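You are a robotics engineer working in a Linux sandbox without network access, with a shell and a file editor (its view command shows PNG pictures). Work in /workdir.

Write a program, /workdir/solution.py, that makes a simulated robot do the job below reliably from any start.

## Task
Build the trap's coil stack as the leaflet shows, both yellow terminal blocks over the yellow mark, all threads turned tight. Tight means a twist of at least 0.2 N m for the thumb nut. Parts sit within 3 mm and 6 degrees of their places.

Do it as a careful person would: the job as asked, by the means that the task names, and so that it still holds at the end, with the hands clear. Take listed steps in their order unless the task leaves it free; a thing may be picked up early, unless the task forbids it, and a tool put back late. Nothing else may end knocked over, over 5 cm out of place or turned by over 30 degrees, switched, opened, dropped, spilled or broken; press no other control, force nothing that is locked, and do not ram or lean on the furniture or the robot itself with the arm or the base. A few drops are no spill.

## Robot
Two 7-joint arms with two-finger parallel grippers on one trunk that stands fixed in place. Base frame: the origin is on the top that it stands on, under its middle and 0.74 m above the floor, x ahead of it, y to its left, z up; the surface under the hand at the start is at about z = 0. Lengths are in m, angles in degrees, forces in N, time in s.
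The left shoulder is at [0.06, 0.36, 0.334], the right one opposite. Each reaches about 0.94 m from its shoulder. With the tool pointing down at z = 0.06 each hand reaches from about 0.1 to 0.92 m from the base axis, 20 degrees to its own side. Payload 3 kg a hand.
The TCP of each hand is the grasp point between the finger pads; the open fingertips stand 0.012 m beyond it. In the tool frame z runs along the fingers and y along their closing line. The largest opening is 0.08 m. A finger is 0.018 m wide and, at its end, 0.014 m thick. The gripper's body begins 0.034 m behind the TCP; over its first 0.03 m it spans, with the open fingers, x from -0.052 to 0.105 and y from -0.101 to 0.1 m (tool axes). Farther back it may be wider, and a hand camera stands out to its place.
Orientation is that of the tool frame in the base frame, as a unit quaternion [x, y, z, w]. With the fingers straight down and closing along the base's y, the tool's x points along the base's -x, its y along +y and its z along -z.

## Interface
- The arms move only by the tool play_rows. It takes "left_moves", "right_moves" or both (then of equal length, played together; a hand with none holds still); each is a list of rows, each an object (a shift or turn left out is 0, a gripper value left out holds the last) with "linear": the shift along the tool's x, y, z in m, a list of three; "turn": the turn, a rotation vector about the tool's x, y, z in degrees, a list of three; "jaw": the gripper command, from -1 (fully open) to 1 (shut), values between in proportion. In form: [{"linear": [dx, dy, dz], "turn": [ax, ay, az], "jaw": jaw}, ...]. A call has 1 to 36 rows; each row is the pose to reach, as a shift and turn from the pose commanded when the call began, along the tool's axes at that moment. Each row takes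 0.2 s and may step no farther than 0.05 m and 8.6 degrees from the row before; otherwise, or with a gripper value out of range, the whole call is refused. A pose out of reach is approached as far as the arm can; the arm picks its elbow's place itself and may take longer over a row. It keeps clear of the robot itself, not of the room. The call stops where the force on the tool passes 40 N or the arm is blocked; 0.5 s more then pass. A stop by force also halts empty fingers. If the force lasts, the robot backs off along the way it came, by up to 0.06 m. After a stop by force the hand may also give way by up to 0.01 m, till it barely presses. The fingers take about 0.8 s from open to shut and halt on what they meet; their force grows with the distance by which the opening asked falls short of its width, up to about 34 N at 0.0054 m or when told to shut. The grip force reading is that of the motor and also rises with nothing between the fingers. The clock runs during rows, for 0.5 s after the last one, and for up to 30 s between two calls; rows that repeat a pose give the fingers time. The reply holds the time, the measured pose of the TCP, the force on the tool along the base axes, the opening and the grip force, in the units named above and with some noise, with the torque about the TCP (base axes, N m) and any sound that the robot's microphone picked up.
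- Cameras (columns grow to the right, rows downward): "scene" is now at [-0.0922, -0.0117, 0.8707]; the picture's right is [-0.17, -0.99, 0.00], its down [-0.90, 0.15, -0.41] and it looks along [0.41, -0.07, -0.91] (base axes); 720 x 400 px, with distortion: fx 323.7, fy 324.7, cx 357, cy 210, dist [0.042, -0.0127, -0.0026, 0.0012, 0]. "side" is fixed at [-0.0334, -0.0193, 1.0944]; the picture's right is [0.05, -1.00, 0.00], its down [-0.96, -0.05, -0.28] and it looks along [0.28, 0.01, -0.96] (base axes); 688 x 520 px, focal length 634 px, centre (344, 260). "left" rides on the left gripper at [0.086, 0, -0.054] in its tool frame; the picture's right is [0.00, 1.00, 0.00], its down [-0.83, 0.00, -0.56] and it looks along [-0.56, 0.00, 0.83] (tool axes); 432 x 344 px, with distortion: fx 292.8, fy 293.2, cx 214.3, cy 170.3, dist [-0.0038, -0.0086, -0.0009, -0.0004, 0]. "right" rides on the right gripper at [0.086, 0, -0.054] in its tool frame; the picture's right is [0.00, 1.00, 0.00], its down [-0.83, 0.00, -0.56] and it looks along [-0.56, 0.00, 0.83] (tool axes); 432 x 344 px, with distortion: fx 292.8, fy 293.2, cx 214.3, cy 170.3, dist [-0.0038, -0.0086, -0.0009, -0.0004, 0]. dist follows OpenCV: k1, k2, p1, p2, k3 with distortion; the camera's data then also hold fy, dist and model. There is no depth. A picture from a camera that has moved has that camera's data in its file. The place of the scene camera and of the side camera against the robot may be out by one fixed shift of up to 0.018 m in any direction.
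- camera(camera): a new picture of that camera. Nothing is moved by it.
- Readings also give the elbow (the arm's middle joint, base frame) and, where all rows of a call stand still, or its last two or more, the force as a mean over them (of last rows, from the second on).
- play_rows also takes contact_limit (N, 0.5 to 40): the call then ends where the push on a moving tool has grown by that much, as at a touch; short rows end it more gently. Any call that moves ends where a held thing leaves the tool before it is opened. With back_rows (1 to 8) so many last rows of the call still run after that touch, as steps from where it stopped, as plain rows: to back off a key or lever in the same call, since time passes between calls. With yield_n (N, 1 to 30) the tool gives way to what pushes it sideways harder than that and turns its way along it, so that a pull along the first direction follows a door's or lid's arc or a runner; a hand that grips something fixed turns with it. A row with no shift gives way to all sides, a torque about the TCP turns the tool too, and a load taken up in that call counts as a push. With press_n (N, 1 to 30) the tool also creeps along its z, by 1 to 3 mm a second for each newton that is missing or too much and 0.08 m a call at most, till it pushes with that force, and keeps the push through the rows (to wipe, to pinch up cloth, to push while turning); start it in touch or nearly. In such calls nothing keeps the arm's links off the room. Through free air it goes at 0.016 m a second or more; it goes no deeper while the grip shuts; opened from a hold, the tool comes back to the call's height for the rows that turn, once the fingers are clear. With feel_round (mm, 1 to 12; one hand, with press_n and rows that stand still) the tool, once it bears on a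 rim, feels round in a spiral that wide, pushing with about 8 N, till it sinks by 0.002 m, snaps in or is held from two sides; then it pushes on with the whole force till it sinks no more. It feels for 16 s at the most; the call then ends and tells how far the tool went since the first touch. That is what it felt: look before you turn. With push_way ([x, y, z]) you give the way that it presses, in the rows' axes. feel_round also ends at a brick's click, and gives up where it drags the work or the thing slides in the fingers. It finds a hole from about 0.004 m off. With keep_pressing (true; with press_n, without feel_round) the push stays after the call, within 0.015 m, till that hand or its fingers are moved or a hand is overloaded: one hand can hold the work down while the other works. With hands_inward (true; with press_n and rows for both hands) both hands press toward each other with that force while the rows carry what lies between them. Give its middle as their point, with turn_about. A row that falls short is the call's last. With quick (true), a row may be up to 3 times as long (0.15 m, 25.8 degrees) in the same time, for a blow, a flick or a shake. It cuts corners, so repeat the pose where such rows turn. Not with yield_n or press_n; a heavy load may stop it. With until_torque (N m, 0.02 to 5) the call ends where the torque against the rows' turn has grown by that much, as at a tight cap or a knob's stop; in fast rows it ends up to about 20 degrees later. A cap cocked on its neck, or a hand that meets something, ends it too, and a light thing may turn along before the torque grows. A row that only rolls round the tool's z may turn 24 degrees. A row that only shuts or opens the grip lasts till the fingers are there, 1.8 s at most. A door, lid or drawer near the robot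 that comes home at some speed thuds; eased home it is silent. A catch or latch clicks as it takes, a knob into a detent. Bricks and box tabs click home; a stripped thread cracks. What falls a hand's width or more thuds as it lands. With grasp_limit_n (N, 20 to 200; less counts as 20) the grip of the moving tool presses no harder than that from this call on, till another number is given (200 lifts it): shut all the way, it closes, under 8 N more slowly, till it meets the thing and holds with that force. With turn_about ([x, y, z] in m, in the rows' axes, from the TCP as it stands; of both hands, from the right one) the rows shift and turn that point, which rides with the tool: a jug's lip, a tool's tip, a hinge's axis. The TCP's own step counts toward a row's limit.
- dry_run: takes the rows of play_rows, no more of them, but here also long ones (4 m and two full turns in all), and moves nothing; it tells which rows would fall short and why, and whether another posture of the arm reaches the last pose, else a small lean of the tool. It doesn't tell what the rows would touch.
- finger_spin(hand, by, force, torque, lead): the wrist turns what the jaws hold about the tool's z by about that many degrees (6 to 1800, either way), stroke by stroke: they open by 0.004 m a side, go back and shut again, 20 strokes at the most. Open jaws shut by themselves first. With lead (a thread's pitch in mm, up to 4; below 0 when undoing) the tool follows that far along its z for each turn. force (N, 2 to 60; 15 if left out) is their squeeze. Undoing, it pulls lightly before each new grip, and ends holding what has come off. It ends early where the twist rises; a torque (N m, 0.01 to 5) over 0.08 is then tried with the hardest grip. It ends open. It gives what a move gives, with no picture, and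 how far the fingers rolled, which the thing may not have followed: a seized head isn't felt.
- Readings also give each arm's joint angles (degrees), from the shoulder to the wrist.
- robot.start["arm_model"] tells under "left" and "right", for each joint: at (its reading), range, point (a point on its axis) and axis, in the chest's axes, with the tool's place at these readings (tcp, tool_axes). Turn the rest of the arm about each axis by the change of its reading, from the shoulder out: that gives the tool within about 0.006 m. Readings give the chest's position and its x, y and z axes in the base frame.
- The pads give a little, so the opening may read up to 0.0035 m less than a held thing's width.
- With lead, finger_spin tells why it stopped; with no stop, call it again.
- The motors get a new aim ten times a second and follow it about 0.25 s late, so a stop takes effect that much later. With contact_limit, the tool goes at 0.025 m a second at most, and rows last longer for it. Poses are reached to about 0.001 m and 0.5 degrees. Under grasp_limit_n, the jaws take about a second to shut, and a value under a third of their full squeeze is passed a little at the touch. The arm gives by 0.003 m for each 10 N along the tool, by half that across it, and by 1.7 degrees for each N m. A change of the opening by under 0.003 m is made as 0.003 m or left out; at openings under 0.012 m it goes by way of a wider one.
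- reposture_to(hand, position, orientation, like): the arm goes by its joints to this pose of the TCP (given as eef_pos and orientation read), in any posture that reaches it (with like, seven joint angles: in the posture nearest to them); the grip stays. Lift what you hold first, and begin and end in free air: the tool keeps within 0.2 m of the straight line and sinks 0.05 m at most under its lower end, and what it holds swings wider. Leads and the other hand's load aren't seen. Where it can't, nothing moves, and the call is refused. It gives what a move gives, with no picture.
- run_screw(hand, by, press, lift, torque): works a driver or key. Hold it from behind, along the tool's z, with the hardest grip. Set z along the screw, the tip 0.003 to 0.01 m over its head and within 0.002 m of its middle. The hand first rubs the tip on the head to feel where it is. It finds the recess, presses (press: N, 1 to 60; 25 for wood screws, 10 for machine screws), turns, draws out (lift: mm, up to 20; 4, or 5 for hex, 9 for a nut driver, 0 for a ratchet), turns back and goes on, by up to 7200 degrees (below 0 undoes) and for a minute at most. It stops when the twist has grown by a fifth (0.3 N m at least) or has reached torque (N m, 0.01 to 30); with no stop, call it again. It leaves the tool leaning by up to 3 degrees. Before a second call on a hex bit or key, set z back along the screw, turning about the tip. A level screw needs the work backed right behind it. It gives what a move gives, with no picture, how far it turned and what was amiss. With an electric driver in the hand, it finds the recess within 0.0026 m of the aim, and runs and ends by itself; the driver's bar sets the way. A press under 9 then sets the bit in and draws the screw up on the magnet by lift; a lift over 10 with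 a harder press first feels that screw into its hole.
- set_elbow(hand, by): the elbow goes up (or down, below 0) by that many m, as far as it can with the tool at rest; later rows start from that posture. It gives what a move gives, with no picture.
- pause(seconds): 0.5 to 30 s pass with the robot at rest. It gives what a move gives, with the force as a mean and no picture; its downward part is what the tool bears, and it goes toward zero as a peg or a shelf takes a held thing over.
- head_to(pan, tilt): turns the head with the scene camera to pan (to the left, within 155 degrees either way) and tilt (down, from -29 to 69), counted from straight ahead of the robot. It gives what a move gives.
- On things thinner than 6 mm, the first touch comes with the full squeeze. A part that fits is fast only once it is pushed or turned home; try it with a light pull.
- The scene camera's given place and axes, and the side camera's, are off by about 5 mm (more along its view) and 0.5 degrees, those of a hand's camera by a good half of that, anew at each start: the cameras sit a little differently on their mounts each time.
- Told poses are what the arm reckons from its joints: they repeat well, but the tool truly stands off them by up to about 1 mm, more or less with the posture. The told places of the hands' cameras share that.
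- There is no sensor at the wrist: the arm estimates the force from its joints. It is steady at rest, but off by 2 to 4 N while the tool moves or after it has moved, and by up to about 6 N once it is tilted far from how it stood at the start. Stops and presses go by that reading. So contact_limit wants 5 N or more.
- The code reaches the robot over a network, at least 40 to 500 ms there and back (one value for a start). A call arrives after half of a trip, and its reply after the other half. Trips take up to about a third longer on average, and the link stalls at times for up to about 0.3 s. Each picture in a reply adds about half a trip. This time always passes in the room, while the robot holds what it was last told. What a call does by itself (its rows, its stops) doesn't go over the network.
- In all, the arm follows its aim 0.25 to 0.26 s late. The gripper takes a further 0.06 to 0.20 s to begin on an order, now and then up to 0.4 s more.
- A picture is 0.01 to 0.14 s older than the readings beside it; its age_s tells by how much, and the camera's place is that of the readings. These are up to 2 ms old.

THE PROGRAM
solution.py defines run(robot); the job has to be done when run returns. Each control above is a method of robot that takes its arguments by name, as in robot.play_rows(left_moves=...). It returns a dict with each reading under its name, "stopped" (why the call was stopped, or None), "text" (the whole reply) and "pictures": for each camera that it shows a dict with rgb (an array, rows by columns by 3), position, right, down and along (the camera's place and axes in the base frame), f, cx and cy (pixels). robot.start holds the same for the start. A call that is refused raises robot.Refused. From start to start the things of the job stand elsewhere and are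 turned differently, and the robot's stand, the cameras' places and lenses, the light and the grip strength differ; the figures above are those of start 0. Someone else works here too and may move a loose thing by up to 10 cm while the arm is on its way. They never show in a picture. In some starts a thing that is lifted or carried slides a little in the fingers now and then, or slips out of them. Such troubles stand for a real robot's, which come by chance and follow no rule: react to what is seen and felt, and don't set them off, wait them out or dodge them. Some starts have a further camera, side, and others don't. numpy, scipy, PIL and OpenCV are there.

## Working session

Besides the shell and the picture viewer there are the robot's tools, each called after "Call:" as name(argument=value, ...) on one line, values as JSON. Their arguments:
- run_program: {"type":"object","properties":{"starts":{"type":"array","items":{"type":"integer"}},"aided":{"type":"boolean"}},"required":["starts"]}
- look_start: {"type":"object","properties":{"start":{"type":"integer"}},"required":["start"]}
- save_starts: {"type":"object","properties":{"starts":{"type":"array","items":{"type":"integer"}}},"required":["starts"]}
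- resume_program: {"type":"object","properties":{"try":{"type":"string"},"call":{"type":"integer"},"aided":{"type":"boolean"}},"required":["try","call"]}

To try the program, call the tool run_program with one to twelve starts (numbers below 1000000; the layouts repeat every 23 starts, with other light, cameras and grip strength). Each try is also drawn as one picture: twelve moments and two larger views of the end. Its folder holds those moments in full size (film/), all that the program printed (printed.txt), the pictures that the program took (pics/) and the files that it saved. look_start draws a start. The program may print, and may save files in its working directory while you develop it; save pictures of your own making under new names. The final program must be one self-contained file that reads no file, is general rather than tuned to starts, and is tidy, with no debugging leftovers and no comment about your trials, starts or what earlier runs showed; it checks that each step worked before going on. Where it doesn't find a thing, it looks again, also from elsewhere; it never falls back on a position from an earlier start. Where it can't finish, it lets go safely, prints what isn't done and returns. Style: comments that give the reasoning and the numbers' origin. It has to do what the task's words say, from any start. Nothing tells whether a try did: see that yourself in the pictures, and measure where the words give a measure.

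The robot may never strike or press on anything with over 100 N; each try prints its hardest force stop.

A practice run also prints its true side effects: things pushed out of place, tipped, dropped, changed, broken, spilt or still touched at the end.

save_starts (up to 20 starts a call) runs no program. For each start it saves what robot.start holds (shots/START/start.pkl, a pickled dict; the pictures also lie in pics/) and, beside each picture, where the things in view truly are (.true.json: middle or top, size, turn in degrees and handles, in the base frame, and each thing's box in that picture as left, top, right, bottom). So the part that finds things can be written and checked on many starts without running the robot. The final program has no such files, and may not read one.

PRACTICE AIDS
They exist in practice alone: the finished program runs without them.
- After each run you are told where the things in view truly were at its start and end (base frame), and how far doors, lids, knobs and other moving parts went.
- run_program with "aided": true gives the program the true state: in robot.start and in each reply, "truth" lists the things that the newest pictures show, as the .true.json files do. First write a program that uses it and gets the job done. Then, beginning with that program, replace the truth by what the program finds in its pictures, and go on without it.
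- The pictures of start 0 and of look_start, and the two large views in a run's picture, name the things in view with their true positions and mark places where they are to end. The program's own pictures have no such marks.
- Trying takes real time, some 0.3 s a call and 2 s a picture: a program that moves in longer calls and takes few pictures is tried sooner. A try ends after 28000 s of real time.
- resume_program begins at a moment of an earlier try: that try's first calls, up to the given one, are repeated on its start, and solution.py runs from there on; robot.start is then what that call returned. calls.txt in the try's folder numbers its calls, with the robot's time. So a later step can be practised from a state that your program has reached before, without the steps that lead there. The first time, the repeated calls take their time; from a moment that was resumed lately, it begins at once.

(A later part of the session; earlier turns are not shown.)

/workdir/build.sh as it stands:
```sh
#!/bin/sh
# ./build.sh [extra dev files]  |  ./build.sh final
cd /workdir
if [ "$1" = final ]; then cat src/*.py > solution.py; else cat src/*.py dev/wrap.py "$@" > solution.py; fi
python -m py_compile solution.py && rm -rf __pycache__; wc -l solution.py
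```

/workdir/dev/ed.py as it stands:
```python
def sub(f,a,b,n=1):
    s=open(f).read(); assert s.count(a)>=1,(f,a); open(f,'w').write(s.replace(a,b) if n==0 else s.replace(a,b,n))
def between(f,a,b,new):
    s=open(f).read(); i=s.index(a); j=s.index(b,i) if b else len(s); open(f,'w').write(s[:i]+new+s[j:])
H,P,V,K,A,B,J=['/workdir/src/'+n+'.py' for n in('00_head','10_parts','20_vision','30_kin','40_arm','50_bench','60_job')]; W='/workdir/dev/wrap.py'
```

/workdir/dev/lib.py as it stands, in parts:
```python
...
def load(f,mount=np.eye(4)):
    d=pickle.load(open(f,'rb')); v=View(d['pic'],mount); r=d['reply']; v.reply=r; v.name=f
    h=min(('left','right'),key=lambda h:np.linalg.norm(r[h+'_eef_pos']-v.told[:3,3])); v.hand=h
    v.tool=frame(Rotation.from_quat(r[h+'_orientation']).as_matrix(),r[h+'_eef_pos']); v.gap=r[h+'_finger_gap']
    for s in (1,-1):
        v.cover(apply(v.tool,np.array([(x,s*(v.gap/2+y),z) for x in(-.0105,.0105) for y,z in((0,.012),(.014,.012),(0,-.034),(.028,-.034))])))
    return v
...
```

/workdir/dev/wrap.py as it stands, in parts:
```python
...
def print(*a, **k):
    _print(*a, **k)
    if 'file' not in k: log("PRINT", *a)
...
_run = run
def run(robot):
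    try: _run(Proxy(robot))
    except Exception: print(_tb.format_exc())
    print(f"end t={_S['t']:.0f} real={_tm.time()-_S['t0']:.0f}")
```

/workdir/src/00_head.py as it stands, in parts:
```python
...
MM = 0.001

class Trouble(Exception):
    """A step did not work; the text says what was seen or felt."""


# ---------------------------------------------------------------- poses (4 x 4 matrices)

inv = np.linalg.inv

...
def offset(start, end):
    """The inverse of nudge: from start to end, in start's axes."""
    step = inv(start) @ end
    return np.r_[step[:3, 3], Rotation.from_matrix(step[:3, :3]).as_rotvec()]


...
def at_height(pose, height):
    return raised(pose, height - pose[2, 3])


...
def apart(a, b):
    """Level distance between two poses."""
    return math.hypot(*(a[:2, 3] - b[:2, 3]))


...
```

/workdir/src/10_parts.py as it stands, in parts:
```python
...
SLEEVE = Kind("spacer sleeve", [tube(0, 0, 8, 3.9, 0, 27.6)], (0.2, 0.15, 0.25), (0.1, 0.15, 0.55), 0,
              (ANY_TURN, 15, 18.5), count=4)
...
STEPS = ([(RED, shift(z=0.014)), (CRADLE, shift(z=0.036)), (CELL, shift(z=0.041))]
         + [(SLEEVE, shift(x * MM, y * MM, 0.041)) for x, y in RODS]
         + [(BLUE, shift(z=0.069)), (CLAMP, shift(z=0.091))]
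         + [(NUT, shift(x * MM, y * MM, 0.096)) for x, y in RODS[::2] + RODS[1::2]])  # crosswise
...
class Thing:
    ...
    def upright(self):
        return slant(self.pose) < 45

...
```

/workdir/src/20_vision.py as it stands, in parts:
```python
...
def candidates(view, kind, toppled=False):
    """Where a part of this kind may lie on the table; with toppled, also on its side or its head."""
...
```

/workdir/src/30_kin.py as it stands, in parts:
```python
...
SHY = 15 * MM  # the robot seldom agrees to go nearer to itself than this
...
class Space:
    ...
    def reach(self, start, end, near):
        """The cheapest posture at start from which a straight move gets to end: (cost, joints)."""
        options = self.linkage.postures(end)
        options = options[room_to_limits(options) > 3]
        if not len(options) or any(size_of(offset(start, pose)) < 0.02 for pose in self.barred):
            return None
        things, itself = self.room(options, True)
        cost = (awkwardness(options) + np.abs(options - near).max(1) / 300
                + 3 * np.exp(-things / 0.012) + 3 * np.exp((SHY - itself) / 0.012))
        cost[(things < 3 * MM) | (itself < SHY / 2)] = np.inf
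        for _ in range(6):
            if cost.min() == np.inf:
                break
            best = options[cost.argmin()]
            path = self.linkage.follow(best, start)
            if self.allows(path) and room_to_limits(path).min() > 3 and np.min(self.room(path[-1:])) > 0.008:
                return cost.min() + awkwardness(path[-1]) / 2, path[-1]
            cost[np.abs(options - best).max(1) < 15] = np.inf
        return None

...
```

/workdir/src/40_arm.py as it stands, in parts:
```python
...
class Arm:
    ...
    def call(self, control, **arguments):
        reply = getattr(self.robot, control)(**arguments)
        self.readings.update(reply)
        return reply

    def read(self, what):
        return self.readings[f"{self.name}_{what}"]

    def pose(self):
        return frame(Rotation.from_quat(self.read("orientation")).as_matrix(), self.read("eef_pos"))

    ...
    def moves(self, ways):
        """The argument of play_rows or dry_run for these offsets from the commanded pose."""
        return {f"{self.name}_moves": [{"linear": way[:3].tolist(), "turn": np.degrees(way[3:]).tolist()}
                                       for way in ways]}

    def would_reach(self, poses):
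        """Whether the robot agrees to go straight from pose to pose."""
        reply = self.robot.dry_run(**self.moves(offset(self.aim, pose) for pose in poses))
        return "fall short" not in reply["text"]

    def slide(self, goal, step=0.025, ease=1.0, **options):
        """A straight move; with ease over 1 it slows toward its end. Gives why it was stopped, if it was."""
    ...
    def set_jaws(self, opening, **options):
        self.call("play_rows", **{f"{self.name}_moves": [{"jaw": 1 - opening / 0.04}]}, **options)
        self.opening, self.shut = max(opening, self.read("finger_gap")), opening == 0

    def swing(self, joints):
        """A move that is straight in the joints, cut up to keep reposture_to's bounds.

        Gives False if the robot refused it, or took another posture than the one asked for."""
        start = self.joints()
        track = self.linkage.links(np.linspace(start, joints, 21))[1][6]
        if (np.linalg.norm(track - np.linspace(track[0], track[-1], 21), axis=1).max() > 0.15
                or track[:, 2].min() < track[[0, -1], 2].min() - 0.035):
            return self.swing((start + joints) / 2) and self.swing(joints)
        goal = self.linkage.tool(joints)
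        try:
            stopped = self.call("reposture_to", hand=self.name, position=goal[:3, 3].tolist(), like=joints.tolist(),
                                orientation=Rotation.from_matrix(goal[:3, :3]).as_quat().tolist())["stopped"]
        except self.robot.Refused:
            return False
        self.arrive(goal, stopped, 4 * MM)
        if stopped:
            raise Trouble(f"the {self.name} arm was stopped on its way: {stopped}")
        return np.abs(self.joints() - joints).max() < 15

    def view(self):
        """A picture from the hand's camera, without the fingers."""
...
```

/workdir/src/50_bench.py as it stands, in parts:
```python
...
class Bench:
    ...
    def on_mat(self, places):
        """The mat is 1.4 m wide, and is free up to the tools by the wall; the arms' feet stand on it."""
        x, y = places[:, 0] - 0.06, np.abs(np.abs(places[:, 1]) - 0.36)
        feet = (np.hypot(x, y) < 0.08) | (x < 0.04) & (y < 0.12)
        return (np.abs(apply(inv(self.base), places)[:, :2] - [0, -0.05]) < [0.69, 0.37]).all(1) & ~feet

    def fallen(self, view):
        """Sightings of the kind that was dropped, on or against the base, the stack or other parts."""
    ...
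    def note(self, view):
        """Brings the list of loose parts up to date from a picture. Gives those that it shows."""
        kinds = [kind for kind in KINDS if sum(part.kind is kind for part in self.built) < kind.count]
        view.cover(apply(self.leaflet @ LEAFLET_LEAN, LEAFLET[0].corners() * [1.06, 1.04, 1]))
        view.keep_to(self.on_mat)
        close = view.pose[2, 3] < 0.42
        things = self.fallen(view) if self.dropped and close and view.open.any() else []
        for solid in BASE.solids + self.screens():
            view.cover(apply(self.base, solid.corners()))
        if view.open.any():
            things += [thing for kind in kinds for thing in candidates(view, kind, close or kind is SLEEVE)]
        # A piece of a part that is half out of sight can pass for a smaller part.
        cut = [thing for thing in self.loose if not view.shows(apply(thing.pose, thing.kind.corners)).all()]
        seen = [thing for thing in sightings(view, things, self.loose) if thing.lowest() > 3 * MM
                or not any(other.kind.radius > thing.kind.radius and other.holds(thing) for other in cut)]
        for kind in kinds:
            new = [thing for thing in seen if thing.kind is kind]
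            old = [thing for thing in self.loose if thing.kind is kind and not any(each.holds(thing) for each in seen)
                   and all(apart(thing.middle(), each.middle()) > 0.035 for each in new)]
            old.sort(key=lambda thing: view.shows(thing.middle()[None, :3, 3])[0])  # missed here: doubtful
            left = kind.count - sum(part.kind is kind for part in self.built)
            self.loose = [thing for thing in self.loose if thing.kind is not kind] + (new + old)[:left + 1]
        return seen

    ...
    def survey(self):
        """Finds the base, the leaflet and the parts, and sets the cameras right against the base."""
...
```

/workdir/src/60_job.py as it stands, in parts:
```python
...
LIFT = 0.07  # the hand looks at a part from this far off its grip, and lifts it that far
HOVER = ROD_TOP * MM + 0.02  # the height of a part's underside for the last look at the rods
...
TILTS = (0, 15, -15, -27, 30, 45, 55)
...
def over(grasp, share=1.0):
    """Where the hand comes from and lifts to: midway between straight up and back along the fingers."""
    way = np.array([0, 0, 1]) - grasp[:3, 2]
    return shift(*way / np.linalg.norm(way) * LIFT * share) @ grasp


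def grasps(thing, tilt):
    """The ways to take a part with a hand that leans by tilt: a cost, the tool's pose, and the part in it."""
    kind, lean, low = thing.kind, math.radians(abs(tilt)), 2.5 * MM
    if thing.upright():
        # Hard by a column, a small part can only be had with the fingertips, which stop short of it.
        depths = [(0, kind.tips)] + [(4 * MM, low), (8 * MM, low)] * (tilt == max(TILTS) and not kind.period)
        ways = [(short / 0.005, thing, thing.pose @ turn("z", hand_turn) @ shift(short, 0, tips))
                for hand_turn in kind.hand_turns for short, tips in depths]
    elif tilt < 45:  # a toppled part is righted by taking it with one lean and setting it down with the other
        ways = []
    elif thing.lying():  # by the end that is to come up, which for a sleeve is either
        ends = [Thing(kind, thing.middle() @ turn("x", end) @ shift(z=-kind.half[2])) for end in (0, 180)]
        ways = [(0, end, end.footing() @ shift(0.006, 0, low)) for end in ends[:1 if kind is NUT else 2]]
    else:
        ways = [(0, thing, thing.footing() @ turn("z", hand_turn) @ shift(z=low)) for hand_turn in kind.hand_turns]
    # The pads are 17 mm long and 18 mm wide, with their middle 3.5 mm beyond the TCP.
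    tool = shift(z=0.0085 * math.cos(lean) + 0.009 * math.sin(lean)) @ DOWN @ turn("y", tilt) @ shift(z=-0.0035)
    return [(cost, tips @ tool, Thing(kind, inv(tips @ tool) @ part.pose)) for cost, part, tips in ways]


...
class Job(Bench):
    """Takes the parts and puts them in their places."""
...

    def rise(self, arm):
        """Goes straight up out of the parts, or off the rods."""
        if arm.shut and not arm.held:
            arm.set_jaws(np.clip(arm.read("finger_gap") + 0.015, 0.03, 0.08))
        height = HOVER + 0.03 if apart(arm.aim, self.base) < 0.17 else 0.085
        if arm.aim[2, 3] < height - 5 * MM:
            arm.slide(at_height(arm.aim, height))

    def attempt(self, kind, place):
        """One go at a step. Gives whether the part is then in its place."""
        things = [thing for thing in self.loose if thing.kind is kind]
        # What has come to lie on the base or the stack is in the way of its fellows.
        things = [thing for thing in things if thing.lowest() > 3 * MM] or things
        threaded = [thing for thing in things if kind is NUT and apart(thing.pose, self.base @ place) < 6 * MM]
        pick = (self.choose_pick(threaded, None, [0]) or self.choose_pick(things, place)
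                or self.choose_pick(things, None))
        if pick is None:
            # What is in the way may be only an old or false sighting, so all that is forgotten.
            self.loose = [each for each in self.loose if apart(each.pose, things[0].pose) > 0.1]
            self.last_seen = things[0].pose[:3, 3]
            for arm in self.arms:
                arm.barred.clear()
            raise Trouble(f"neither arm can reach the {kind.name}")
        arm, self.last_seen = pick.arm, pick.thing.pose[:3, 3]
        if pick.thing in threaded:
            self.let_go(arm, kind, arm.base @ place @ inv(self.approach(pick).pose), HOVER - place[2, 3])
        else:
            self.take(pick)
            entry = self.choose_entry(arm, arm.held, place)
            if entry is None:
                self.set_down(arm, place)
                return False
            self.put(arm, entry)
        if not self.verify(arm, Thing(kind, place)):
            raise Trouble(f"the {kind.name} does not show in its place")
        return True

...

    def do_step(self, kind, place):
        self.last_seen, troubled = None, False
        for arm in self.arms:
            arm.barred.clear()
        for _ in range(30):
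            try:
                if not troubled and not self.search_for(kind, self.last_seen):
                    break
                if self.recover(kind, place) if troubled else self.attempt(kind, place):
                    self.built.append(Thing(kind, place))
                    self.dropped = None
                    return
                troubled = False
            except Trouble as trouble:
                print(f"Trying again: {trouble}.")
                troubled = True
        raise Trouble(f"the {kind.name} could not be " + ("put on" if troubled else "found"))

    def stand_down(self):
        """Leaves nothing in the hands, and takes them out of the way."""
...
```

View /tmp/m.png

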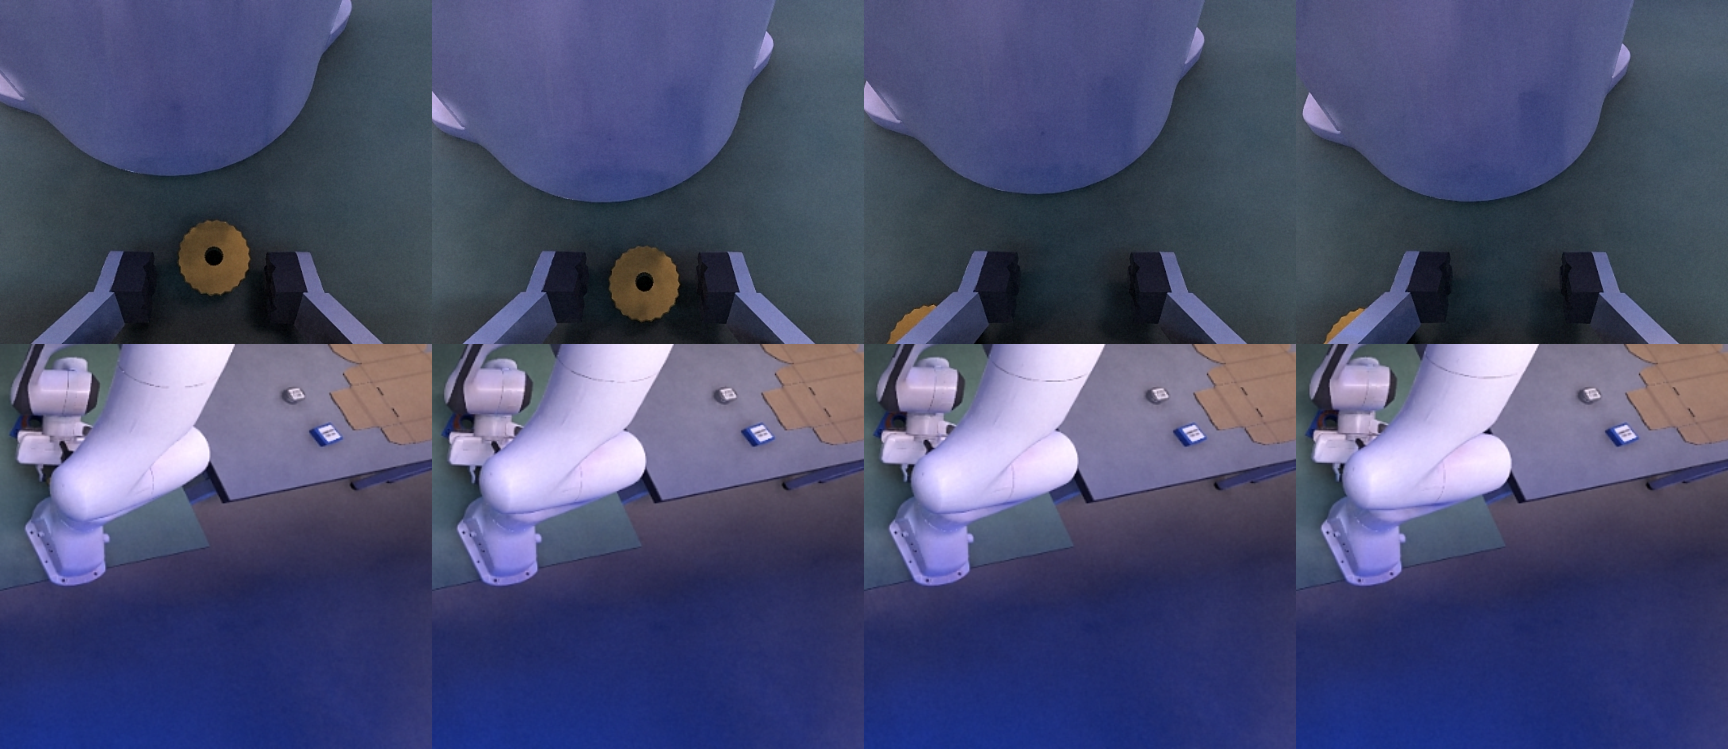

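```bash
cd /workdir; python - <<'E'
exec(open('dev/ed.py').read())
sub(K,"cost[(things < 3 * MM) | (itself < SHY / 2)] = np.inf","cost[np.minimum(things, itself) < 2.5 * MM] = np.inf")
sub(J,"(tilt == max(TILTS) and not kind.period)","(tilt == max(TILTS) and kind.small)")
between(J,"    def rise(self, arm):","    def attempt(",'''    def rise(self, arm):
        """Goes straight up off the rods, or out from among the parts the way it came."""
        if arm.shut and not arm.held:
            arm.set_jaws(np.clip(arm.read("finger_gap") + 0.015, 0.03, 0.08))
        if apart(arm.aim, self.base) < 0.17:
            goal = at_height(arm.aim, HOVER + 0.03)
        else:
            goal = over(arm.aim, (0.085 - arm.aim[2, 3]) / LIFT)
        if goal[2, 3] > arm.aim[2, 3] + 8 * MM:
            arm.slide(goal)

''')
# a refusal is a trouble like any other
sub(A,'''        reply = getattr(self.robot, control)(**arguments)
        self.readings.update(reply)
        return reply
''','''        try:
            reply = getattr(self.robot, control)(**arguments)
        except self.robot.Refused as refusal:
            raise Refusal(f"{control} was refused ({refusal})") from refusal
        self.readings.update(reply)
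        return reply
''')
sub(A,'''        except self.robot.Refused:
            return False
''','''        except Refusal:
            return False
''')
sub(A,'''        reply = self.robot.dry_run(**self.moves(offset(self.aim, pose) for pose in poses))
''','''        reply = self.call("dry_run", **self.moves(offset(self.aim, pose) for pose in poses))
''')
sub(H,'''class Trouble(Exception):
    """A step did not work; the text says what was seen or felt."""
''','''class Trouble(Exception):
    """A step did not work; the text says what was seen or felt."""


class Refusal(Trouble):
    """The robot would not take a call, and nothing has moved."""
''')
between(J,"def run(robot):",None,'''def run(robot):
    job = Job(robot)
    try:
        job.get_ready()
        for kind, place in STEPS:
            job.do_step(kind, place)
    except Trouble as trouble:
        print(f"Giving up: {trouble}.")
    job.stand_down()
    missing = [kind.name for kind, _ in STEPS[len(job.built):]]
    print(f"Not put on: {', '.join(missing)}." if missing else "The stack is built and its four nuts are tight.")
''')
sub(J,'''    def do_step(self, kind, place):''','''    def get_ready(self):
        for _ in range(3):
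            try:
                return self.survey()
            except Trouble as trouble:
                print(f"Looking again: {trouble}.")
        raise Trouble("the bench could not be surveyed")

    def do_step(self, kind, place):''')
E
python - <<'E'
import pickle
d=pickle.load(open('/workdir/runs/015_start1/probe.pkl','rb'))
print(d[0]['keys'], d[0]['text'])
E
```

```text
{'stopped': None, 'left hand would fall short': "row 2 (row 2: the arm would meet the robot's body; short by 0.137 m and 0.0 degrees; no clear posture reaches the last pose from here)"} left hand would fall short: row 2 (row 2: the arm would meet the robot's body; short by 0.137 m and 0.0 degrees; no clear posture reaches the last pose from here)
```

```bash
cd /workdir; (cd dev; timeout 560 python fake.py 3 11 1 18 12 > /tmp/fake.txt 2>&1 &) ; cd dev; timeout 560 python -u t_regr.py 014_start0 014_start5 014_start7 014_start9 018 > /tmp/regr.txt 2>&1; cat /tmp/fake.txt /tmp/regr.txt
```

```text
3 39s 35 views 24 views 24 red:r/5.0/3.1 cra:r/2.9/2.6 cel:r55s27/11.3RELAY sle:r/1.9/3.0/d6 sle:r/1.4/2.1/d6 sle:r/1.5/2.5/d6 sle:l/2.4/2.0/d6 blu:l/1.0/1.2 pla:l/3.3/1.8 nut:l/1.8/2.2 nut:r/2.5/2.9 nut:r/3.8/2.7 nut:r/6.1/5.5
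Traceback (most recent call last):
  File "/workdir/dev/fake.py", line 33, in <module>
    p=j.choose_pick(things,place); relay=''
  File "/workdir/src/60_job.py", line 58, in choose_pick
    for cost, grasp, held in grasps(thing, tilt):
                             ~~~~~~^^^^^^^^^^^^^
  File "/workdir/src/60_job.py", line 26, in grasps
    depths = [(0, kind.tips)] + [(4 * MM, low), (8 * MM, low)] * (tilt == max(TILTS) and kind.small)
                                ~~~~~~~~~~~~~~~~~~~~~~~~~~~~~~~^~~~~~~~~~~~~~~~~~~~~~~~~~~~~~~~~~~~~
TypeError: can't multiply sequence by non-int of type 'numpy.bool'
014_start0 18 extra thumb nut L [0.111 0.227] 0.23
014_start0 106 extra glass cell  [0.36  0.163] 0.71
014_start5 18 extra clamp plate  [-0.006 -0.004] 0.25
014_start5 66 extra thumb nut L [0.549 0.355] 0.3
014_start7 24 extra glass cell  [0.049 0.006] 0.23
014_start7 74 extra glass cell  [0.36  0.081] 0.57
014_start7 251 extra thumb nut  [ 0.126 -0.454] 0.52
014_start7 256 extra thumb nut  [ 0.126 -0.452] 0.52
014_start7 264 extra thumb nut  [ 0.197 -0.488] 0.46
014_start7 268 extra thumb nut L [ 0.189 -0.494] 0.29
014_start7 270 extra thumb nut  [ 0.198 -0.487] 0.52
014_start7 280 extra thumb nut  [ 0.32 -0.52] 0.62
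014_start7 300 extra thumb nut  [ 0.197 -0.487] 0.63
014_start7 310 extra thumb nut  [ 0.24 -0.48] 0.64
014_start9 63 extra glass cell  [0.278 0.439] 0.6
014_start9 136 extra thumb nut  [ 0.44  -0.041] 0.23
014_start9 149 extra clamp plate  [0.616 0.   ] 0.31
014_start9 174 extra spacer sleeve  [0.22  0.505] 0.54
014_start9 177 extra spacer sleeve  [0.219 0.507] 0.46
014_start9 187 extra spacer sleeve  [0.24  0.519] 0.51
014_start9 209 extra spacer sleeve  [0.318 0.324] 0.63
('blue coil', 'far') 7 [0.61 0.62 0.69 0.76]
('blue coil', 'near') 4 [0.64 0.66 0.72 0.75]
('cell cradle', 'far') 1 [0.81 0.81 0.81 0.81]
('cell cradle', 'near') 5 [0.48 0.56 0.69 0.73]
('clamp plate', 'far') 5 [0.51 0.52 0.55 0.75]
('clamp plate', 'near') 4 [0.31 0.35 0.46 0.61]
('glass cell', 'near') 4 [0.6  0.62 0.66 0.75]
('red coil', 'near') 4 [0.55 0.56 0.59 0.63]
('spacer sleeve', 'far') 6 [0.41 0.43 0.51 0.54]
('spacer sleeve', 'near') 34 [0.25 0.48 0.62 0.75]
('thumb nut', 'far') 25 [0.34 0.35 0.52 0.64]
('thumb nut', 'near') 29 [0.32 0.47 0.66 0.83]
120.3407723903656
```

```bash
cd /workdir; python - <<'E'
exec(open('dev/ed.py').read())
sub(J,"""        depths = [(0, kind.tips)] + [(4 * MM, low), (8 * MM, low)] * (tilt == max(TILTS) and kind.small)
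""","""        depths = [(0, kind.tips)] + ([(4 * MM, low), (8 * MM, low)] if tilt == max(TILTS) and kind.small else [])
""")
sub(B,"""            things += [thing for kind in kinds for thing in candidates(view, kind, close or kind is SLEEVE)]
""","""            # A sleeve is easily knocked over; a nut topples only in a fall.
            toppled = [SLEEVE, self.dropped] + [thing.kind for thing in self.loose if not thing.upright()]
            things += [thing for kind in kinds for thing in candidates(view, kind, kind in toppled)]
""")
sub(B,"""        close = view.pose[2, 3] < 0.42
        things = self.fallen(view) if self.dropped and close and view.open.any() else []
""","""        close = view.pose[2, 3] < 0.42 and view.open.any()
        things = self.fallen(view) if self.dropped and close else []
""")
sub(B,"""        feet = (np.hypot(x, y) < 0.08) | (x < 0.04) & (y < 0.12)
""","""        feet = (np.hypot(x, y) < 0.08) | (x < 0.04) & (y < 0.12) | (np.hypot(*places[:, :2].T) < 0.06)
""")
sub(B,"the arms' feet stand on it.","the robot's feet stand on it.")
E
cd dev; (timeout 560 python fake.py 11 1 > /tmp/fake.txt 2>&1 &) ; timeout 560 python fake.py 18 12 ; sleep 20; cat /tmp/fake.txt
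```

```text
18 35s 39 views 24 views 24 red:l/2.2/2.3 cra:l/1.2/2.1 cel:r-15/8.1/3.2 sle:r/1.6/2.6/d6 sle:r/1.4/2.1/d6 sle:r/1.6/2.6/d6 sle:l/2.7/2.1/d6 blu:r/1.9/1.8 pla:l/2.9/1.9 nut:r/2.5/2.9 nut:r/2.6/3.0 nut:r/3.2/2.5 ?
12 46s 50 views 24 views 24 red:l/2.5/2.6 cra:l/1.5/2.3 cel:l/1.6/2.9 sle:l/1.2/2.1/d6 sle:l/1.2/2.1/d6 sle:l/1.7/3.2/d6 sle:r/2.2/2.0/d6 blu:l/2.1/1.8 pla:l/3.0/2.6 nut:l/2.0/2.6 nut:r/3.0/2.4 nut:r/2.3/2.4 nut:r/3.6/2.4
11 52s 45 views 24 views 24 red:r-27/5.5RELAY cra:r/1.8/1.9 cel:r/2.4/2.6 sle:r/1.7/2.0/d6 sle:r/1.5/2.0/d6 sle:r/1.9/2.0/d6 sle:r/2.3/2.5/d6 blu:l/1.9/1.2 pla:l/2.0/1.9 nut:l/1.5/2.3 nut:l/2.0/2.3 nut:r/4.2/2.6 nut:r55s20/15.6RELAY
1 36s 42 views 24 views 24 red:r/2.4/2.3 cra:r/1.9/1.9 cel:l/2.3/2.6 sle:l/1.4/1.9/d6 sle:r/2.5/2.0/d6 sle:r/2.0/2.1/d6 sle:l/3.4/2.3/d6 blu:l/1.4/2.0 pla:l/1.4/1.9 nut:l/1.5/2.3 nut:l/3.0/2.9 nut:r/3.5/2.4 nut:r55s20/13.7RELAY
```

```bash
cd /workdir; ./build.sh
```

```text
1766 solution.py
```

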